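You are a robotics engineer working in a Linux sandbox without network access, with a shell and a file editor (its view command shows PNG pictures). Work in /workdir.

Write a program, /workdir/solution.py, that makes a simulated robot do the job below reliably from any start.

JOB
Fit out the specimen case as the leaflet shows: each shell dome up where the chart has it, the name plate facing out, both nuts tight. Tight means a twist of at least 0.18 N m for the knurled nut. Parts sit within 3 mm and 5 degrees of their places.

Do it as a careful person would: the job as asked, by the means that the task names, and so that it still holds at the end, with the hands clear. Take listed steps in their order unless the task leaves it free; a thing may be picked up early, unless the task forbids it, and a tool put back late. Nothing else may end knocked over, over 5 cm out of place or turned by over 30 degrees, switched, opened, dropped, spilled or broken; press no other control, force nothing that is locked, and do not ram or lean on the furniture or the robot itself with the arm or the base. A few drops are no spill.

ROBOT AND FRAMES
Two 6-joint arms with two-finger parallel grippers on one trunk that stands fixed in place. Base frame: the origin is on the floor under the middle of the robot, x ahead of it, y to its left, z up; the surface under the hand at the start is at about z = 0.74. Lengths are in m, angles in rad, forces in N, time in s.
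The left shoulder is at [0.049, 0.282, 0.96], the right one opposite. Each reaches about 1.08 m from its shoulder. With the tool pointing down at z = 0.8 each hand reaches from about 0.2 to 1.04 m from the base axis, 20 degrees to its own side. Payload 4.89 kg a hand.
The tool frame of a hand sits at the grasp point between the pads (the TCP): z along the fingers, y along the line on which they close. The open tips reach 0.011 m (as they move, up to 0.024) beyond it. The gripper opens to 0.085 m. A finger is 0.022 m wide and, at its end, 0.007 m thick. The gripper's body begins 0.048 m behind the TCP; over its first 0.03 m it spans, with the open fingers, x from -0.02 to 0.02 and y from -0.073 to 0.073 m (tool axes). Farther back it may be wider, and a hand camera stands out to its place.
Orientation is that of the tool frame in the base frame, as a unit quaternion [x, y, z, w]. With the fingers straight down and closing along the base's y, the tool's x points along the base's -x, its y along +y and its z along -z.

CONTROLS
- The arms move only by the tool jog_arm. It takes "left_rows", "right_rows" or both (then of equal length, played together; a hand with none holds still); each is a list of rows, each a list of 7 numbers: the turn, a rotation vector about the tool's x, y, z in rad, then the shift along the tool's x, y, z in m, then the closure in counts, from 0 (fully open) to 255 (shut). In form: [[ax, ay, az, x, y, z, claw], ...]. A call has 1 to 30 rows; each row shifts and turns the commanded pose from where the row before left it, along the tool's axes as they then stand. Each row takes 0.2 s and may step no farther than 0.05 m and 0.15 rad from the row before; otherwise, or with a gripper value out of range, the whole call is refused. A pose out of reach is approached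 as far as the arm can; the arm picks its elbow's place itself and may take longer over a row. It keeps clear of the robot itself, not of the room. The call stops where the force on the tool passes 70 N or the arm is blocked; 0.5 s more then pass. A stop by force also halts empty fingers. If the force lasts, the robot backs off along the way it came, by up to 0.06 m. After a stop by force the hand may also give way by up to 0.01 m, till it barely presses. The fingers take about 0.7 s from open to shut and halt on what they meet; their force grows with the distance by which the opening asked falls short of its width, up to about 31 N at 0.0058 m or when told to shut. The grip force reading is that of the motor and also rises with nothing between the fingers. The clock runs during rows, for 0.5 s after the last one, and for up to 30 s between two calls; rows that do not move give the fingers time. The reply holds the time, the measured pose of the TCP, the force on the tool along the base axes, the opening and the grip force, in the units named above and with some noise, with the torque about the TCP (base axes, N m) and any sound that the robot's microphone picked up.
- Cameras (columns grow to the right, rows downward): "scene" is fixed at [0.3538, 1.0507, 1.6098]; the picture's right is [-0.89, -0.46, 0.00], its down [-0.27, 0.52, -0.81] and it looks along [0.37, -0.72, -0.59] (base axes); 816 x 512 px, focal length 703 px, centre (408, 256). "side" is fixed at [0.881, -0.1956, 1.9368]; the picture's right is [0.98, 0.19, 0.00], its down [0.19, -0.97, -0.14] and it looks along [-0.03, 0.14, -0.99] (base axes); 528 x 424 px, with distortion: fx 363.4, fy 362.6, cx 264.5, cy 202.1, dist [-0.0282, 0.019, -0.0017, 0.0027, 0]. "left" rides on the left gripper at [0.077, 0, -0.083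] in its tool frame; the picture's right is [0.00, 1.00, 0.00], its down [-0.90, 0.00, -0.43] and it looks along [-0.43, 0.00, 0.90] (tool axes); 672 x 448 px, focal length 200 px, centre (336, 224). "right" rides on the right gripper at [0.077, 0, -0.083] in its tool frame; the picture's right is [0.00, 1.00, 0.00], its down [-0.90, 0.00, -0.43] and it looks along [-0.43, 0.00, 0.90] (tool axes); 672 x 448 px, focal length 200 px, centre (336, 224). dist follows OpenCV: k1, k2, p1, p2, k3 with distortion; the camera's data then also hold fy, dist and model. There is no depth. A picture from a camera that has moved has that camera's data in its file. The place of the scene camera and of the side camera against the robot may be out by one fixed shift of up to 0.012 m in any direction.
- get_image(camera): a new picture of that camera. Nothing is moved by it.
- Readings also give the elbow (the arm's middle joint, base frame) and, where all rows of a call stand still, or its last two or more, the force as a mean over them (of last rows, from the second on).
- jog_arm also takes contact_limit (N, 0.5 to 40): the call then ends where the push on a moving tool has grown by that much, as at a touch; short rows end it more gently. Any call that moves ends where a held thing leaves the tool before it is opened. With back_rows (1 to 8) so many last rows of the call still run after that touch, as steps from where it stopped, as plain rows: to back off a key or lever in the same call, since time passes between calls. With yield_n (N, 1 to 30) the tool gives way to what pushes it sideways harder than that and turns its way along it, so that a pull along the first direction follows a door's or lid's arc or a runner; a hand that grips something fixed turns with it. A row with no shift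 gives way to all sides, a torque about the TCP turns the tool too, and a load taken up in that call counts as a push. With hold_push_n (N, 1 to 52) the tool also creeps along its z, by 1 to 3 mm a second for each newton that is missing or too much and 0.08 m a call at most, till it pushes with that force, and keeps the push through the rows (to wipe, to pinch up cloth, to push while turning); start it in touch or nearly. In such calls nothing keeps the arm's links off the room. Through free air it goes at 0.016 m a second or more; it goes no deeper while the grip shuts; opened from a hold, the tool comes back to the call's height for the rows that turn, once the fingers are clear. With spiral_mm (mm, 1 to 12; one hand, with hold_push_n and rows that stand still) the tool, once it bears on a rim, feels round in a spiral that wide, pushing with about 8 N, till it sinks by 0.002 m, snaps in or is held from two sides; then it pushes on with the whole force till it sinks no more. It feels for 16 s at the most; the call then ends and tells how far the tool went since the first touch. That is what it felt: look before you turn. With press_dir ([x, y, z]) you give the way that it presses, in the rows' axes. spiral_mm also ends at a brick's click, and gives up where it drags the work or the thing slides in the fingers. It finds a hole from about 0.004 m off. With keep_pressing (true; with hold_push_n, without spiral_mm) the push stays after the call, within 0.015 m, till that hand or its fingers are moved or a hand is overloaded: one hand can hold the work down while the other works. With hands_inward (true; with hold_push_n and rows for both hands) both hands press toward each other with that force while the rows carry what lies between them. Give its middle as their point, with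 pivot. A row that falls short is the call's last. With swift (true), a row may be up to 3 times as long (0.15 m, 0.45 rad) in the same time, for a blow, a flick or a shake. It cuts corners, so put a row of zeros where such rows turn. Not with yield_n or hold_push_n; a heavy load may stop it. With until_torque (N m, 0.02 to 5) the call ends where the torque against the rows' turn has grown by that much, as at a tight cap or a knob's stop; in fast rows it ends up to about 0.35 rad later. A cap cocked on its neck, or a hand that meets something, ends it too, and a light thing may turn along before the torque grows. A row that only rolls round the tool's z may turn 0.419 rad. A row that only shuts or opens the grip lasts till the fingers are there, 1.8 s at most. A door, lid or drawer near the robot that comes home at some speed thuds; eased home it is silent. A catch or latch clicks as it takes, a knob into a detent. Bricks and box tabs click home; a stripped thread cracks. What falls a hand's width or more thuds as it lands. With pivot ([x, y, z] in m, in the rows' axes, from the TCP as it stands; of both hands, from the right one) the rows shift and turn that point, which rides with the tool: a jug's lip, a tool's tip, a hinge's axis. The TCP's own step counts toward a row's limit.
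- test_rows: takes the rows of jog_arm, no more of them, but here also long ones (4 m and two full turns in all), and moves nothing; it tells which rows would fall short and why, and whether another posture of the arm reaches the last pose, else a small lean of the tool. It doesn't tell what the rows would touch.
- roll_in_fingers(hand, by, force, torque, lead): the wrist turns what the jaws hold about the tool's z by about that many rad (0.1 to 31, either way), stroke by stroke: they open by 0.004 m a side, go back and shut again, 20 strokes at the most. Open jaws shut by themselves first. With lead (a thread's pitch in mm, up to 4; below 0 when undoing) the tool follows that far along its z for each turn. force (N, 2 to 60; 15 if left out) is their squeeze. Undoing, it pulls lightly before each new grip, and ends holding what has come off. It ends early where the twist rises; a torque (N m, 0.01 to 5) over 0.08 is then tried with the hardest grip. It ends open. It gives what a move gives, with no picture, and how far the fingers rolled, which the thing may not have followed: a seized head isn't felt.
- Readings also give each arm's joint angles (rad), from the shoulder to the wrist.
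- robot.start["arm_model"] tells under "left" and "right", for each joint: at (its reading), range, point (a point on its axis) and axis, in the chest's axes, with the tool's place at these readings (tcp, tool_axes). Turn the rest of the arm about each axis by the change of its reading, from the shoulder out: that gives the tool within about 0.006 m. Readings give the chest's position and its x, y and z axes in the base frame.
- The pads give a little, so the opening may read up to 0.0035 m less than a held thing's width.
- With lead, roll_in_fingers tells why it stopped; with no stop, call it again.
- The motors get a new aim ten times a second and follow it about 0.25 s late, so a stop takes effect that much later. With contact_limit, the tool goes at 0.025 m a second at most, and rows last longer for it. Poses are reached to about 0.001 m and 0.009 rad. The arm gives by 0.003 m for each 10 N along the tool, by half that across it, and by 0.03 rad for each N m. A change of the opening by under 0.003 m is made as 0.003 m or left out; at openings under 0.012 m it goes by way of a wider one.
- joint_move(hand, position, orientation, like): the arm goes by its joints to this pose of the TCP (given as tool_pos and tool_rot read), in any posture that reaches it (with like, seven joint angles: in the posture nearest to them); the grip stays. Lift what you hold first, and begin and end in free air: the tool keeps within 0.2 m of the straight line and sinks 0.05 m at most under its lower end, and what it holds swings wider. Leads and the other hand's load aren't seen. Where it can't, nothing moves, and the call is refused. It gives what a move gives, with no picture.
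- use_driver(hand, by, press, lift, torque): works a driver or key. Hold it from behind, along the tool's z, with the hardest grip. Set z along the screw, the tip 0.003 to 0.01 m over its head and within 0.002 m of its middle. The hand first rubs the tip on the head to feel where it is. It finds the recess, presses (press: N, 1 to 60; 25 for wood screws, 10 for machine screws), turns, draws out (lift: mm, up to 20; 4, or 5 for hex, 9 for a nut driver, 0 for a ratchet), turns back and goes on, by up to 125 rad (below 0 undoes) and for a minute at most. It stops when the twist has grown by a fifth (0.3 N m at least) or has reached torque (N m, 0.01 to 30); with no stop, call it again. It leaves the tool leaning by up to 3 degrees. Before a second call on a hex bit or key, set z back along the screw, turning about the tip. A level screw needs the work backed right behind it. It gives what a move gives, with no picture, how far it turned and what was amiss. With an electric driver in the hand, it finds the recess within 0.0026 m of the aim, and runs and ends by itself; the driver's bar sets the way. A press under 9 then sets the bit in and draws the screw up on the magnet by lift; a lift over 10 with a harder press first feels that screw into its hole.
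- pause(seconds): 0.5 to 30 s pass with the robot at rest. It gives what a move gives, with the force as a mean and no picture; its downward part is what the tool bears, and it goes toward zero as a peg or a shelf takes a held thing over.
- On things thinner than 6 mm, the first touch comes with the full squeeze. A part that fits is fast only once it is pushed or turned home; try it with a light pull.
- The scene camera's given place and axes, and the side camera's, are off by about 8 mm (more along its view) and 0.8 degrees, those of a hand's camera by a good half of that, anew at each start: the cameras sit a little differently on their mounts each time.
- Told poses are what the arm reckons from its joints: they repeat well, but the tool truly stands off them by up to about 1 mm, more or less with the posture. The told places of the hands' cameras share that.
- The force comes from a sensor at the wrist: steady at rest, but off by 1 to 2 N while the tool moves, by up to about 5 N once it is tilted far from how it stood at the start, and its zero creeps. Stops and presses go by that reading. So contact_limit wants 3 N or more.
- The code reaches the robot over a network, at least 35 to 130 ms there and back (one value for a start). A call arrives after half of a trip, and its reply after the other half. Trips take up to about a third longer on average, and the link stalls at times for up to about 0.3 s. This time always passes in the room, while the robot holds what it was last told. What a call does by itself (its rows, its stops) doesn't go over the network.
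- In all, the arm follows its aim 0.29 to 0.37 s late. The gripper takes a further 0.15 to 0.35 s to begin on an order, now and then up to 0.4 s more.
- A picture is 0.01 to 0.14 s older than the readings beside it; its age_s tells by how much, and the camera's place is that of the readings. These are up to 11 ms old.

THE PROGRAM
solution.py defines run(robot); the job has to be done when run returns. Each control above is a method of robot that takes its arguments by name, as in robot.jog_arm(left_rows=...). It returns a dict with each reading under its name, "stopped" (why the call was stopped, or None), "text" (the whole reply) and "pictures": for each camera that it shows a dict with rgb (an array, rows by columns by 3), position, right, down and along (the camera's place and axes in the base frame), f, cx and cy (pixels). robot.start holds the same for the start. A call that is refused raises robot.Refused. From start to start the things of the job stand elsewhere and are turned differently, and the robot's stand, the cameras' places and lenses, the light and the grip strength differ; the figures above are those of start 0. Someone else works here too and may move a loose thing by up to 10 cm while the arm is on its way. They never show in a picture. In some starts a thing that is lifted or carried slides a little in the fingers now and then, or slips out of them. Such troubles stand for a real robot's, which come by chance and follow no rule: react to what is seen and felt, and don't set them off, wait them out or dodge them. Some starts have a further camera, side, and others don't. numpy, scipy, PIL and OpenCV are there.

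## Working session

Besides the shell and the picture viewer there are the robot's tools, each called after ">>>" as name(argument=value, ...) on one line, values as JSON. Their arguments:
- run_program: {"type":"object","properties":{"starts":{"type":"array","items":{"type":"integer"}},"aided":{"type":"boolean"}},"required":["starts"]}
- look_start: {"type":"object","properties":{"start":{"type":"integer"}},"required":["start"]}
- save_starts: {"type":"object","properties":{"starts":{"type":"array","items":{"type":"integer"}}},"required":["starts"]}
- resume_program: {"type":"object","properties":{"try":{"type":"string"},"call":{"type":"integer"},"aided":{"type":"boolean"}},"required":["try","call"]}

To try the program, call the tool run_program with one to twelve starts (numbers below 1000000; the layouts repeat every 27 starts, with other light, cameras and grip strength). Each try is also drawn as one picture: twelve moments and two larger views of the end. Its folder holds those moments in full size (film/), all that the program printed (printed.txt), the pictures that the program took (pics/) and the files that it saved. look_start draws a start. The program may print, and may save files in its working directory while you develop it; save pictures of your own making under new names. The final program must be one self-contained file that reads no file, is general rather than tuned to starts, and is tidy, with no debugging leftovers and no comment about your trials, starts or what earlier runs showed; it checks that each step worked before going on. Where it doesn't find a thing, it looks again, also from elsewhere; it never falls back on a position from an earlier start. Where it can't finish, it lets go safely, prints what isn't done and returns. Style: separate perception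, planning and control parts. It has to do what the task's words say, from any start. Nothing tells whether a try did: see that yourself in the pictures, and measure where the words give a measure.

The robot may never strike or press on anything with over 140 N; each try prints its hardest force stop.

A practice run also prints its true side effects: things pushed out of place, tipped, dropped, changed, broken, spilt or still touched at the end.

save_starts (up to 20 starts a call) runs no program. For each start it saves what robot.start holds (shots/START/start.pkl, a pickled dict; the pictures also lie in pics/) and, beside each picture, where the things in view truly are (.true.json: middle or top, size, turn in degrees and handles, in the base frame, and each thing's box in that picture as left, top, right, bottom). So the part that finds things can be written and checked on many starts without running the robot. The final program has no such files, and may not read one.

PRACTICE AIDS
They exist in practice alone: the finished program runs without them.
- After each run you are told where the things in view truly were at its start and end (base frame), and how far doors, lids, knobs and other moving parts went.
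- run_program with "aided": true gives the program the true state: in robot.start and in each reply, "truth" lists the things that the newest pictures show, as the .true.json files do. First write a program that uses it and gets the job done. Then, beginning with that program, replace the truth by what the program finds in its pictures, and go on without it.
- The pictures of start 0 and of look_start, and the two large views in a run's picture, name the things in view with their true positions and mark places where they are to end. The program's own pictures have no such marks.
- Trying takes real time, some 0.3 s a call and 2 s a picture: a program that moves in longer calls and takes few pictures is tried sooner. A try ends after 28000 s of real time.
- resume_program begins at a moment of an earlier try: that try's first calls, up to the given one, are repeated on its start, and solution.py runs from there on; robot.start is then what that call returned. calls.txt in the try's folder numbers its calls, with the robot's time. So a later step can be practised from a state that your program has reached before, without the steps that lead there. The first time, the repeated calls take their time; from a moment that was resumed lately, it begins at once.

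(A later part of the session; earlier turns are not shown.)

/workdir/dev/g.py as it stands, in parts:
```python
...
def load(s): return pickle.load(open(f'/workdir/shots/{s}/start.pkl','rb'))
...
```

```bash
cd /workdir && cat dev/g.py dev/rect.py dev/ef.py dev/m_case.py dev/m_lid.py dev/ba.py dev/mont.py; sed -n '/^def run/,$p' solution.py
```

```text
import pickle, numpy as np, json, glob, cv2
def load(s): return pickle.load(open(f'/workdir/shots/{s}/start.pkl','rb'))
def ray(p,u,v):
    d=np.array(p['along'])+(u-p['cx'])/p['f']*np.array(p['right'])+(v-p['cy'])/p['f']*np.array(p['down']); return d
def onz(p,u,v,z):
    d=ray(p,u,v); o=np.array(p['position']); return o+d*(z-o[2])/d[2]
def tri(obs):
    A=np.zeros((3,3));b=np.zeros(3)
    for p,u,v in obs:
        d=ray(p,u,v);d/=np.linalg.norm(d);M=np.eye(3)-np.outer(d,d);A+=M;b+=M@np.array(p['position'])
    return np.linalg.solve(A,b)
def proj(p,X):
    q=np.array(X)-np.array(p['position']); z=q@np.array(p['along'])
    return np.stack([p['cx']+p['f']*(q@np.array(p['right']))/z,p['cy']+p['f']*(q@np.array(p['down']))/z],-1)
def pic(path):
    p=json.load(open(path.replace('.png','.json'))); p['rgb']=cv2.imread(path)[:,:,::-1].copy(); return p
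import pickle,numpy as np,cv2
from scipy.spatial.transform import Rotation as Rot
M=np.array([[0.0,1,0],[-0.9026,0,-0.4304],[-0.4304,0,0.9026]]).T
def cam(f,x=np.array([-6.06,9.57,-8.14,1.95,-2.22,4.19])/1e3):
    p=pickle.load(open(f,'rb'));Rc=np.array([p['right'],p['down'],p['along']]).T
    u,_,vt=np.linalg.svd(Rc);Rc=u@vt
    p['R']=Rc@Rot.from_rotvec(x[:3]).as_matrix();p['c']=p['tp']+Rc@M.T@np.array([0.0769,0,-0.0832])+Rc@x[3:6];return p
def prj(p,X):
    q=(np.asarray(X)-p['c'])@p['R'];return q[...,:2]/q[...,2:]*200.1+[336,224]
def rect(p,o,ex,ey,u0,u1,v0,v1,s,grid=0.01):
    us=np.arange(u0,u1,s);vs=np.arange(v1,v0,-s)
    X=np.array(o)+us[None,:,None]*np.array(ex)+vs[:,None,None]*np.array(ey)
    uv=prj(p,X).astype(np.float32);im=cv2.remap(p['rgb'][:,:,::-1],uv[...,0],uv[...,1],cv2.INTER_CUBIC)
    im=(255*(im/255.)**0.7).astype(np.uint8)
    for u in np.arange(np.ceil(u0/grid)*grid,u1,grid):
        for v in np.arange(np.ceil(v0/grid)*grid,v1,grid):
            cv2.drawMarker(im,(int(round((u-u0)/s)),int(round((v1-v)/s))),(255,0,0),0,4)
        cv2.putText(im,str(round(u*1000)),(int((u-u0)/s)-10,im.shape[0]-3),0,0.35,(255,0,0),1)
    for v in np.arange(np.ceil(v0/grid)*grid,v1,grid): cv2.putText(im,str(round(v*1000)),(1,int((v1-v)/s)+4),0,0.35,(255,0,0),1)
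    return im
def tri(obs):
    A=np.zeros((3,3));b=np.zeros(3)
    for p,u,v in obs:
        d=p['R']@np.array([(u-336)/200.1,(v-224)/200.1,1]);d/=np.linalg.norm(d);Q=np.eye(3)-np.outer(d,d);A+=Q;b+=Q@p['c']
    return np.linalg.solve(A,b)
V=lambda i:cam(f'/workdir/runs/006_start0/v{i:02d}.pkl')
from rect import *
from scipy.optimize import least_squares
from scipy.ndimage import map_coordinates
gm=cv2.imread('/workdir/v/gm.png',0)>0
def Rz(a): return Rot.from_rotvec([0,0,a]).as_matrix()
def seg(a,b,n): 
    a,b=np.array(a,float),np.array(b,float);t=(np.arange(n)+.5)/n
    return a+t[:,None]*(b-a),np.tile((b-a)/np.linalg.norm(b-a),(n,1))
def hidden(P,c,boxes,eps=0.0004):
    d=c-P;out=np.zeros(len(P),bool)
    for lo,hi in boxes:
        with np.errstate(divide='ignore',invalid='ignore'):
            t0=(np.array(lo)+eps-P)/d;t1=(np.array(hi)-eps-P)/d
        a=np.minimum(t0,t1).max(1);b=np.maximum(t0,t1).min(1);out|=(a<b)&(b>0)&(a<1)
    return out
def measure(p,P,T,rng):
    uv=prj(p,P);t=prj(p,P+T*1e-4)-uv;L=np.linalg.norm(t,axis=1);t/=L[:,None]+1e-9;n=np.c_[-t[:,1],t[:,0]]
    ok=(uv[:,0]>6)&(uv[:,0]<665)&(uv[:,1]>6)&(uv[:,1]<441)&(((P-p['c'])@p['R'])[:,2]>0.02)
    ui=np.clip(uv,0,[671,447]).astype(int);ok&=~gm[ui[:,1],ui[:,0]]
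    s=np.arange(-rng-1,rng+1.01,0.25)
    im=p['rgb'].astype(np.float32)
    prof=0
    for k in(-1,0,1):
        q=(uv[:,None]+s[None,:,None]*n[:,None]+k*t[:,None]).astype(np.float32)
        prof=prof+cv2.remap(im,q[...,0],q[...,1],cv2.INTER_CUBIC)/3
    g=np.linalg.norm(prof[:,6:]-prof[:,:-6],axis=2);s=s[3:-3]
    i=np.argmax(g[:,1:-1],1)+1;r=np.arange(len(P));a,b,c=g[r,i-1],g[r,i],g[r,i+1]
    ok&=(b>=a)&(b>=c)&(b>12)
    off=s[i]+0.25*0.5*(a-c)/np.minimum(a-2*b+c,-1e-6)
    pol=np.sign((prof[r,i+6]-prof[r,i]).sum(1))
    return ok,uv+off[:,None]*n,n*pol[:,None],b
def fit(files,model,p0,fixed=(),x0=np.array([-6.06,9.57,-8.14,1.95,-2.22,4.19])/1e3,calib=False,rngs=(4,2,1.5,1.5),show=None):
    names=[k for k in p0 if k not in fixed];p=dict(p0);x=x0.copy();bias=0
    raw=[cam(f,np.zeros(6)) for f in files]
    def vs(x): return [dict(q,R=q['R']@Rot.from_rotvec(x[:3]).as_matrix(),c=q['c']+q['R']@x[3:6]) for q in raw]
    def world(p):
        S,B=model(p);P=np.vstack([s[0] for s in S]);T=np.vstack([s[1] for s in S]);R=Rz(p['yaw']);o=np.array([p['x'],p['y'],0.74]);return P,T,R,o,B
    for rng in rngs:
        P,T,R,o,B=world(p);obs=[]
        for v in vs(x):
            ok,q,n,w=measure(v,P@R.T+o,T@R.T,rng);ok&=~hidden(P,(v['c']-o)@R,B);obs.append((ok,q[ok],n[ok],np.minimum(w[ok],60)/60))
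        def res(y,weight=True):
            pp=dict(p,**dict(zip(names,y)));xx=y[len(names)+1:] if calib else x
            P,T,R,o,B=world(pp);W=P@R.T+o
            return np.concatenate([(((prj(v,W[ok])-q)*n).sum(1)+y[len(names)]*1000)*(w if weight else 1) for v,(ok,q,n,w) in zip(vs(xx),obs)])
        r=least_squares(res,np.r_[[p[k] for k in names],bias,x if calib else []],loss='cauchy',f_scale=0.3,x_scale=1e-3,max_nfev=20)
        p.update(zip(names,r.x));bias=r.x[len(names)]
        if calib:x=r.x[len(names)+1:]
    print({k:round(float(v)*1000,2) for k,v in p.items()},'bias',round(bias*1000,2),'x',np.round(x*1000,2),'med',np.median(abs(r.fun)),len(r.fun))
    if show is not None:
        P,T,R,o,B=world(p);ims=[]
        for i in show:
            v=vs(x)[i];im=cv2.resize(v['rgb'][:,:,::-1],None,fx=2,fy=2,interpolation=cv2.INTER_CUBIC)
            for u in prj(v,(P@R.T+o)[obs[i][0]]): cv2.circle(im,tuple(np.round((u+.5)*2-.5).astype(int)),1,(255,0,0),-1)
            ims.append(im[::-1,::-1][200:])
        cv2.imwrite('/workdir/v/a.png',np.vstack(ims))
    return p,x
from ef import *
def model(p):
    a,b,h,ai,bi,fl=[p[k] for k in('a','b','h','ai','bi','fl')];S=[]
    s1,s2,w,d,we,de=[p[k] for k in('s1','s2','w','d','we','de')]
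    for sg in(1,-1):
        S+=[seg([-a,sg*b,h],[a,sg*b,h],40),seg([sg*a,-b,h],[sg*a,b,h],20)]
        for c in(-0.13,-0.065,0,0.065,0.13):
            S+=[seg([c-0.026,sg*bi,h],[c+0.026,sg*bi,h],6),seg([c-0.026,sg*bi,fl],[c+0.026,sg*bi,fl],6)]
        for c in(-0.035,0.035):
            S+=[seg([sg*ai,c-0.028,h],[sg*ai,c+0.028,h],8),seg([sg*ai,c-0.028,fl],[sg*ai,c+0.028,fl],8)]
        for c in(-s2,-s1,s1,s2):
            for k in(1,-1): S+=[seg([c+k*w/2,sg*(bi+0.001),h],[c+k*w/2,sg*(bi+0.0035),h],2),seg([c+k*w/2,sg*bi,h-0.003],[c+k*w/2,sg*bi,fl+0.003],4)]
            S+=[seg([c-0.002,sg*d,h],[c+0.002,sg*d,h],2)]
        for k in(1,-1): S+=[seg([sg*(ai+0.001),k*we/2,h],[sg*(ai+0.0035),k*we/2,h],2),seg([sg*ai,k*we/2,h-0.003],[sg*ai,k*we/2,fl+0.003],4)]
        S+=[seg([sg*de,-0.002,h],[sg*de,0.002,h],2)]
    B=[([-a,bi,0],[a,b,h]),([-a,-b,0],[a,-bi,h]),([ai,-b,0],[a,b,h]),([-a,-b,0],[-ai,b,h])]
    return S,B
fs=[f'/workdir/runs/006_start0/v{i:02d}.pkl' for i in list(range(17))+list(range(20,28))]
p0=dict(x=0.751,y=-0.052,yaw=np.radians(-91),a=0.184,b=0.080,h=0.035,ai=0.160,bi=0.069,fl=0.008,s1=0.0325,s2=0.0975,w=0.0068,d=0.0735,we=0.0068,de=0.1645)
p,x=fit(fs,model,p0,calib=True,show=[0,13])
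for f in fs: fit([f],model,p,fixed=[k for k in p0 if k not in('x','y','yaw')],x0=x,rngs=(1.5,))
from ef import *
def circ(c,r,n,a0=0,a1=2*np.pi):
    t=a0+(np.arange(n)+.5)/n*(a1-a0);return np.array(c)+r*np.c_[np.cos(t),np.sin(t),0*t],np.c_[-np.sin(t),np.cos(t),0*t]
def model(p):
    a,b,bi,h,g,e,ro,ri,ez,kr,kz=[p[k] for k in('a','b','bi','h','g','e','ro','ri','ez','kr','kz')];S=[];B=[]
    for sg in(1,-1):
        S+=[seg([-a,sg*b,h],[a,sg*b,h],40),seg([-a,sg*bi,h],[a,sg*bi,h],40),seg([-a,sg*bi,g],[a,sg*bi,g],40)]
        for k in(1,-1): S+=[seg([k*a,sg*(bi+.001),h],[k*a,sg*(b-.001),h],4)]
        S+=[circ([sg*e,0,ez],ro,20),circ([sg*e,0,ez],ri,12)]
    S+=[circ([0,0,kz],kr,24)]
    B=[([-a,bi,0],[a,b,h]),([-a,-b,0],[a,-bi,h])]
    return S,B
fs=[f'/workdir/runs/004_start0/{n}.pkl' for n in 'lid0 lid1 lid2 case0 case1 case2 case3 rack0 rack1 rack3 rack4'.split()]
if __name__=='__main__':
    L=[cam(f) for f in fs]
    print(tri([(L[0],671-553/1.2,447-(1411-1076)/1.2),(L[1],671-(1181-806)/1.2,447-(1385-1076)/1.2),(L[9],671-181/1.2,447-(1010-538)/1.2)]))
    from g import onz
    def oz(p,u,v,z):
        d=p['R']@np.array([(u-336)/200.1,(v-224)/200.1,1]);return p['c']+d*(z-p['c'][2])/d[2]
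    for u,v in((165,1408),(553,1411),(190,1335),(541,1338),(101,1513),(597,1518),(355,1404)): print(oz(L[0],671-u/1.2,447-(v-1076)/1.2,0.744))
    p0=dict(x=0.6985,y=-0.0362,yaw=np.radians(-90),a=0.184,b=0.0795,bi=0.0705,h=0.006,g=0.004,e=0.174,ro=0.007,ri=0.0035,ez=0.0045,kr=0.011,kz=0.025)
    p,x=fit(fs,model,p0,rngs=(2,2,1.5),show=[0,2])
import pickle,glob,numpy as np,cv2
from scipy.spatial.transform import Rotation as Rot
from scipy.optimize import least_squares
V=[pickle.load(open(f,'rb')) for f in sorted(glob.glob('../runs/006_start0/v*.pkl'))[:33]]
M=np.array([[0,1,0],[-0.9029,0,-0.4299],[-0.4299,0,0.9029]]).T
rel=[]
for p in V:
    p['Rc']=np.array([p['right'],p['down'],p['along']]).T
    u,_,vt=np.linalg.svd(p['Rc']);p['Rc']=u@vt
    Rt=Rot.from_quat(p['tq']).as_matrix()
    rel.append(Rt.T@p['Rc'])
print(np.round(Rot.from_matrix(rel).mean().as_matrix().T,4))
M=Rot.from_matrix(rel).mean().as_matrix()
A=[];b=[]
for p in V:
    Rt=p['Rc']@M.T
    A.append(np.hstack([Rt,np.eye(3)]));b.append(p['position']-p['tp'])
    #print(np.round(Rot.from_matrix(Rt@Rot.from_quat(p['tq']).as_matrix().T).as_rotvec()*1e3,1))
x=np.linalg.lstsq(np.vstack(A),np.hstack(b),rcond=None)[0];print(x*1000)
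print(np.round((np.vstack(A)@x-np.hstack(b)).reshape(-1,3)*1000,2).T)
import itertools
K=np.array([[200.1,0,336],[0,200.1,224],[0,0,1]])
dark=np.mean([cv2.cvtColor(p['rgb'],cv2.COLOR_RGB2GRAY)>70 for p in V],0)
gm=cv2.dilate((dark<0.12).astype(np.uint8),np.ones((9,9)))
gm[:230]=0
cv2.imwrite('../v/gm.png',gm*255)
# LK matching through plane-induced warps
def H(p,z):
    P=K@p['Rc'].T;return np.c_[P[:,0],P[:,1],P@(np.array([0,0,z])-p['position'])]
G=[cv2.GaussianBlur(cv2.cvtColor(p['rgb'],cv2.COLOR_RGB2GRAY),(0,0),0.6) for p in V]
sift=cv2.SIFT_create(3000,contrastThreshold=0.012)
F=[]
for p,g in zip(V,G):
    # rectified views
    c=p['position'];s=0.0006;W=900
    o=c[:2]+(p['along'][:2]*0.1)-W*s/2
    A=np.array([[s,0,o[0]],[0,s,o[1]],[0,0,1]]);Hh=H(p,0.75)@A
    r=cv2.warpPerspective(g,Hh,(W,W),flags=cv2.WARP_INVERSE_MAP|cv2.INTER_CUBIC)
    m=cv2.warpPerspective((1-gm)*255,Hh,(W,W),flags=cv2.WARP_INVERSE_MAP|cv2.INTER_NEAREST)
    m=cv2.erode(m,np.ones((15,15)))
    k,d=sift.detectAndCompute(r,m);pt=np.array([q.pt for q in k])-0.25
    uv=cv2.perspectiveTransform(pt[None],Hh)[0];F.append((uv,d,pt*s+o))
bf=cv2.BFMatcher();Mt=[]
for i,j in itertools.combinations(range(len(V)),2):
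    for a,b in bf.knnMatch(F[i][1],F[j][1],k=2):
        if a.distance<0.6*b.distance and np.linalg.norm(F[i][2][a.queryIdx]-F[j][2][a.trainIdx])<0.03: Mt.append((i,j,*F[i][0][a.queryIdx],*F[j][0][a.trainIdx]))
Mt=np.array(Mt);print(len(Mt));I=Mt[:,0].astype(int);J=Mt[:,1].astype(int)
Rc=np.array([p['Rc'] for p in V]);C=np.array([p['position'] for p in V]);TP=np.array([p['tp'] for p in V])
def res(x,src,full=False):
    Ct=C if src=='cam' else TP+(Rc@M.T)@np.array([0.0769,0,-0.0832])
    R=Rc@Rot.from_rotvec(x[:3]).as_matrix();c=Ct+Rc@x[3:6]
    f=200.1+x[6]*100
    def rays(k,uv):
        d=np.c_[(uv-[336+x[7]*100,224+x[8]*100])/f,np.ones(len(uv))];d[:,:2]*=(1+x[9]*(d[:,:2]**2).sum(1))[:,None]
        d=np.einsum('nij,nj->ni',R[k],d);return d/np.linalg.norm(d,axis=1)[:,None]
    a,b=rays(I,Mt[:,2:4]),rays(J,Mt[:,4:6]);t=c[J]-c[I];t/=np.linalg.norm(t,axis=1)[:,None]
    e=(np.cross(a,b)*t).sum(1)/np.sqrt((np.cross(a,t)**2).sum(1)+(np.cross(b,t)**2).sum(1))*200
    return e
for src in('cam','tp'):
  for free in (6,7,10):
    r=least_squares(lambda y:res(np.r_[y,np.zeros(10-free)],src),np.zeros(free),loss='cauchy',f_scale=0.3,x_scale=0.01)
    print(src,np.round(r.x*1000,2),np.median(abs(r.fun)),r.cost)
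import sys,pickle,cv2,numpy as np
def rd(f):
    if f.endswith('.pkl'): return pickle.load(open(f,'rb'))['rgb'][:,:,::-1].copy()
    return cv2.imread(f)
if __name__=='__main__':
    out,cols,scale,crop=sys.argv[1],int(sys.argv[2]),float(sys.argv[3]),sys.argv[4]
    ims=[]
    for f in sys.argv[5:]:
        im=rd(f)
        if crop not in('-','r'):
            x0,y0,x1,y1=map(int,crop.rstrip('r').split(',')); im=im[y0:y1,x0:x1]
        if crop.endswith('r'): im=im[::-1,::-1]
        im=cv2.resize(im,None,fx=scale,fy=scale,interpolation=cv2.INTER_CUBIC if scale>1 else cv2.INTER_AREA)
        cv2.putText(im,f.split('/')[-1][:-4],(4,14),0,0.5,(0,255,255),1); ims.append(im)
    while len(ims)%cols: ims.append(ims[0]*0)
    cv2.imwrite('/workdir/v/'+out+'.png',np.vstack([np.hstack(ims[i:i+cols]) for i in range(0,len(ims),cols)]))
def run(robot):
    R=Arm(robot,'right');L=Arm(robot,'left')
    L.move([0.82,0.33,0.98],down(),say=False)
    R.move([0.82,-0.45,0.98],down(),say=False);R.look('r1')
    L.look('l0');L.move([0.76,0.33,0.90],say=False);L.look('l1');L.move([0.90,0.22,0.90],say=False);L.look('l2')
    L.move([0.95,0.3,0.90],down(0,40),say=False);L.look('lc');L.move([0.6,0.5,0.98],down(),say=False)
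    R.move([0.82,-0.10,0.98],down(),say=False);R.look('r0')
    R.move([0.80,-0.10,0.89],down(),say=False);R.look('r2')
    R.move([0.78,-0.02,0.92],down(80),say=False);R.look('r3')
    R.move([0.78,-0.1,0.92],down(0),say=False)
    R.move([0.78,-0.14,0.92],down(-80),say=False);R.look('r4')
    R.move([0.82,-0.40,0.89],down(),say=False);R.look('r5')
    print(robot.get_image(camera='right').keys())
```

```bash
cd /workdir && ls runs/010_start1 start0/pics && python3 dev/mont.py a 2 1.2 r runs/010_start3/{r0,r1,r2,r5,l0,l1}.pkl
```

```text
runs/010_start1:
calls.txt
film
film.png
l0.pkl
l1.pkl
l2.pkl
lc.pkl
pics
printed.txt
r0.pkl
r1.pkl
r2.pkl
r3.pkl
r4.pkl
r5.pkl
solution.py

start0/pics:
000_left.json
000_left.png
000_right.json
000_right.png
000_scene.json
000_scene.png
000_side.json
000_side.png
```

View /workdir/v/a.png

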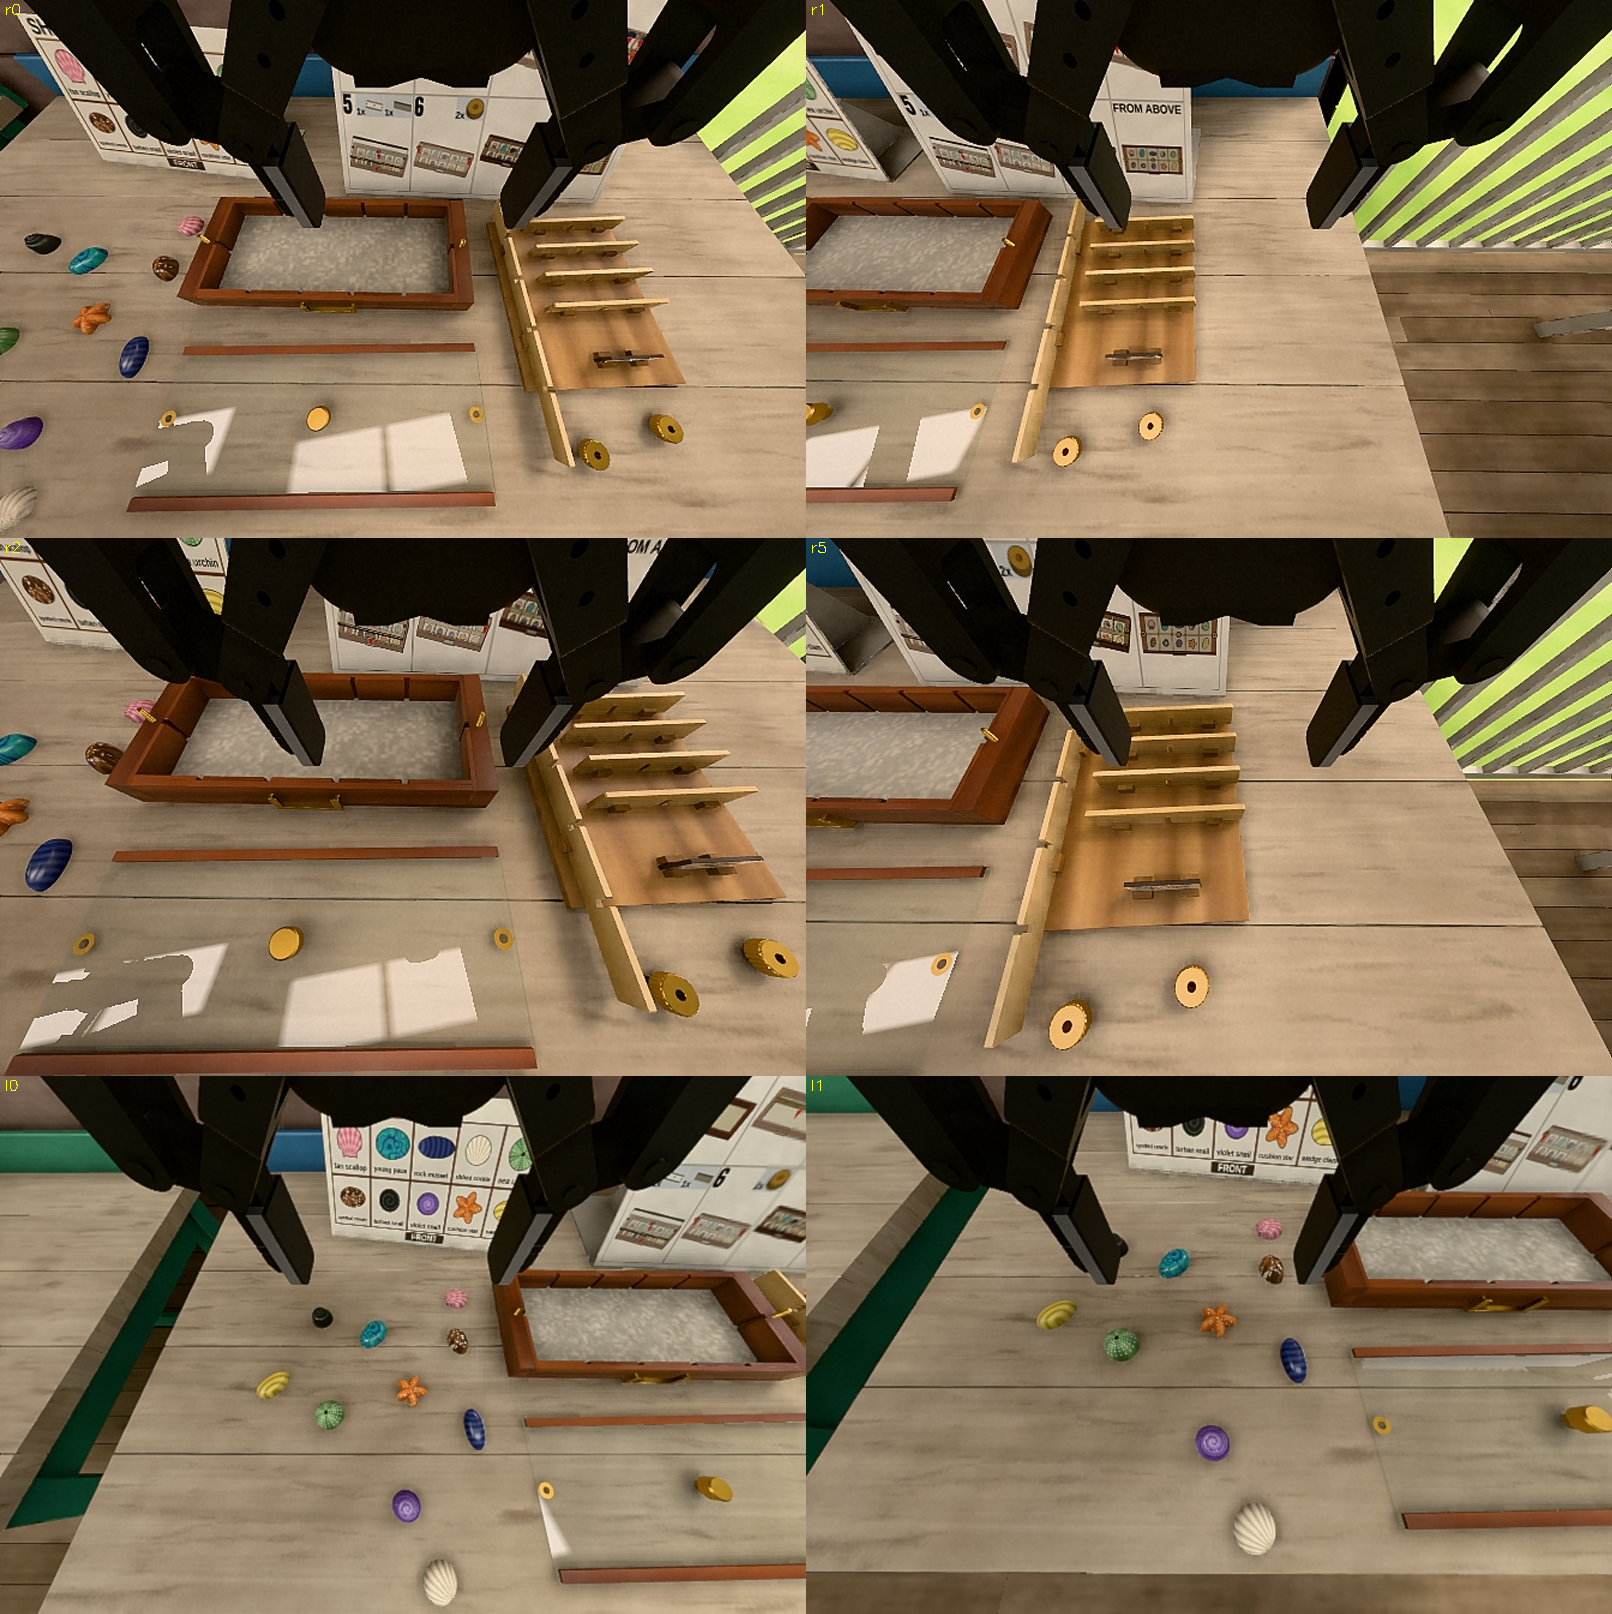

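View /workdir/start0/pics/000_scene.png

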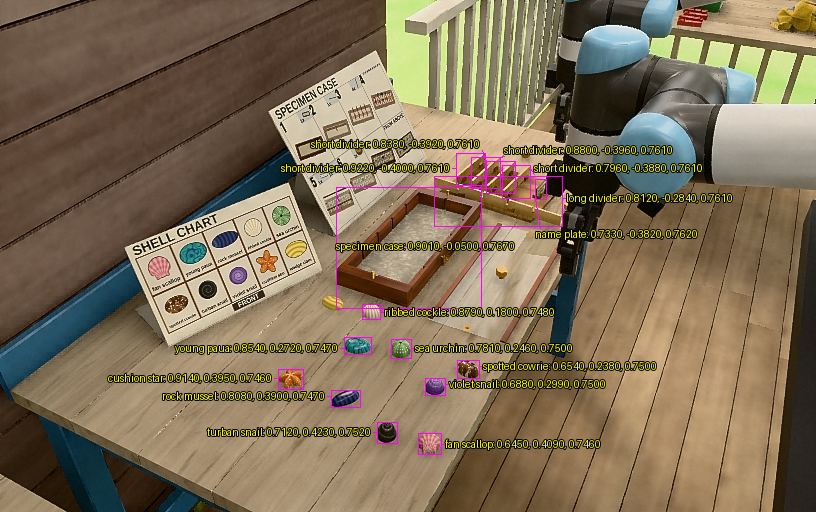

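```bash
cd /workdir/dev && python3 -c "
from g import *
from scipy.spatial.transform import Rotation as Rot
for s in range(0,32,3):
    st=load(s)
    for n in('left','right'):
        p=st['pictures'][n];R=Rot.from_quat(st[n+'_tool_rot']).as_matrix()
        print(s,n,p['rgb'].shape,p['f'],p['cx'],p['cy'],np.round((np.array(p['position'])-st[n+'_tool_pos'])@R,4),np.round(np.array(p['along'])@R,3),[k for k in p if k not in('rgb','f','cx','cy','position','right','down','along')],st[n+'_tool_pos'],st[n+'_tool_rot'],st['chest position'])
print(st.keys())
"; cd ..; python3 dev/mont.py a 3 0.8 r runs/010_start{1,2,4,5,6,7,8,9}/r0.pkl runs/010_start5/r3.pkl
```

```text
0 left (448, 672, 3) 200.1 336.0 224.0 [ 0.0776  0.     -0.0821] [-0.431 -0.001  0.902] ['age_s'] [0.5017, 0.2509, 1.055] [0.0, 1.0, 0.0, 0.0] [-0.0, -0.0, 0.9601]
0 right (448, 672, 3) 200.1 336.0 224.0 [ 0.0769  0.0007 -0.0826] [-0.43  -0.     0.903] ['age_s'] [0.6604, -0.2609, 0.9865] [0.001, 1.0, 0.0, -0.001] [-0.0, -0.0, 0.9601]
3 left (448, 672, 3) 200.1 336.0 224.0 [ 0.0769  0.0006 -0.0823] [-0.431 -0.     0.902] ['age_s'] [0.5799, 0.4022, 1.0523] [0.0, 1.0, 0.0, -0.001] [-0.0001, -0.0001, 0.9599]
3 right (448, 672, 3) 200.1 336.0 224.0 [ 0.0761  0.0002 -0.0825] [-0.43  -0.     0.903] ['age_s'] [0.6065, -0.2039, 0.9993] [0.0, 1.0, 0.0, 0.0] [-0.0001, -0.0001, 0.9599]
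6 left (448, 672, 3) 200.1 336.0 224.0 [ 0.0766 -0.0003 -0.0824] [-0.429 -0.     0.903] ['age_s'] [0.6406, 0.198, 1.0898] [0.0, 1.0, 0.0, 0.0] [0.0002, 0.0002, 0.96]
6 right (448, 672, 3) 200.1 336.0 224.0 [ 0.0775 -0.0003 -0.0826] [-0.43   0.     0.903] ['age_s'] [0.6722, -0.3027, 1.0107] [0.0, 1.0, 0.0, 0.0] [0.0002, 0.0002, 0.96]
9 left (448, 672, 3) 200.1 336.0 224.0 [ 0.0766  0.0001 -0.0825] [-0.431 -0.002  0.902] ['age_s'] [0.6036, 0.3518, 1.0444] [-0.001, 1.0, 0.0, 0.001] [-0.0002, -0.0001, 0.9599]
9 right (448, 672, 3) 200.1 336.0 224.0 [ 0.0773 -0.0001 -0.0825] [-0.43  -0.001  0.903] ['age_s'] [0.601, -0.198, 1.059] [0.0, 1.0, 0.0, 0.0] [-0.0002, -0.0001, 0.9599]
12 left (448, 672, 3) 200.1 336.0 224.0 [ 0.0772  0.0003 -0.0822] [-0.43  -0.     0.903] ['age_s'] [0.5796, 0.3836, 1.0327] [0.0, 1.0, 0.0, 0.0] [0.0, 0.0001, 0.9599]
12 right (448, 672, 3) 200.1 336.0 224.0 [ 0.076   0.0001 -0.0826] [-0.429  0.     0.903] ['age_s'] [0.6077, -0.1862, 1.0261] [0.0, 1.0, 0.0, 0.0] [0.0, 0.0001, 0.9599]
15 left (448, 672, 3) 200.1 336.0 224.0 [ 0.0771  0.0002 -0.0823] [-0.43   0.     0.903] ['age_s'] [0.5888, 0.1895, 1.0316] [0.0, 1.0, 0.0, 0.0] [-0.0, -0.0, 0.9602]
15 right (448, 672, 3) 200.1 336.0 224.0 [ 0.0786  0.0002 -0.0823] [-0.43   0.     0.903] ['age_s'] [0.6827, -0.2779, 1.0507] [0.0, 1.0, 0.0, 0.0] [-0.0, -0.0, 0.9602]
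18 left (448, 672, 3) 200.1 336.0 224.0 [ 0.0771  0.0007 -0.0823] [-0.43  -0.001  0.903] ['age_s'] [0.5065, 0.2398, 1.0803] [0.0, 1.0, 0.0, 0.0] [0.0002, 0.0, 0.9601]
18 right (448, 672, 3) 200.1 336.0 224.0 [ 0.0764  0.0001 -0.0823] [-0.43  -0.     0.903] ['age_s'] [0.5353, -0.1663, 1.0481] [0.0, 1.0, 0.0, 0.0] [0.0002, 0.0, 0.9601]
21 left (448, 672, 3) 200.1 336.0 224.0 [ 0.0788 -0.0006 -0.0813] [-0.432  0.     0.902] ['age_s'] [0.5958, 0.2491, 1.0547] [0.0, 1.0, 0.0, 0.0] [-0.0001, 0.0001, 0.96]
21 right (448, 672, 3) 200.1 336.0 224.0 [ 0.0775  0.0001 -0.0827] [-0.431  0.     0.903] ['age_s'] [0.5241, -0.198, 1.0888] [0.0, 1.0, 0.001, 0.0] [-0.0001, 0.0001, 0.96]
24 left (448, 672, 3) 200.1 336.0 224.0 [ 0.0769 -0.0003 -0.0822] [-0.431 -0.003  0.902] ['age_s'] [0.635, 0.2967, 1.0746] [0.0, 1.0, 0.0, 0.0] [-0.0002, 0.0, 0.9599]
24 right (448, 672, 3) 200.1 336.0 224.0 [ 0.0771  0.0006 -0.0827] [-0.431 -0.002  0.902] ['age_s'] [0.6305, -0.3028, 1.0764] [0.0, 1.0, 0.0, 0.0] [-0.0002, 0.0, 0.9599]
27 left (448, 672, 3) 200.1 336.0 224.0 [ 0.0771  0.0001 -0.0823] [-0.43   0.001  0.903] ['age_s'] [0.5805, 0.2809, 1.0836] [0.0, 1.0, 0.0, 0.0] [-0.0001, 0.0002, 0.9599]
27 right (448, 672, 3) 200.1 336.0 224.0 [ 0.0763  0.0003 -0.0826] [-0.429  0.001  0.903] ['age_s'] [0.6108, -0.2409, 1.0353] [0.0, 1.0, 0.0, 0.0] [-0.0001, 0.0002, 0.9599]
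30 left (448, 672, 3) 200.1 336.0 224.0 [ 0.0767 -0.0002 -0.0826] [-0.432 -0.002  0.902] ['age_s'] [0.63, 0.4054, 1.0468] [0.0, 1.0, 0.0, 0.0] [0.0, 0.0, 0.9601]
30 right (448, 672, 3) 200.1 336.0 224.0 [ 0.0767 -0.0004 -0.0827] [-0.432 -0.001  0.902] ['age_s'] [0.5505, -0.1069, 1.0393] [0.0, 1.0, 0.0, 0.001] [0.0, 0.0, 0.9601]
dict_keys(['stopped', 'text', 'time', 'left_tool_pos', 'left_tool_rot', 'left_ft_force', 'left_moment', 'left_finger_gap', 'left_finger_force', 'left_joint angles', 'left_elbow', 'right_tool_pos', 'right_tool_rot', 'right_ft_force', 'right_moment', 'right_finger_gap', 'right_finger_force', 'right_joint angles', 'right_elbow', 'chest position', 'chest axes', 'pictures', 'arm_model'])
```

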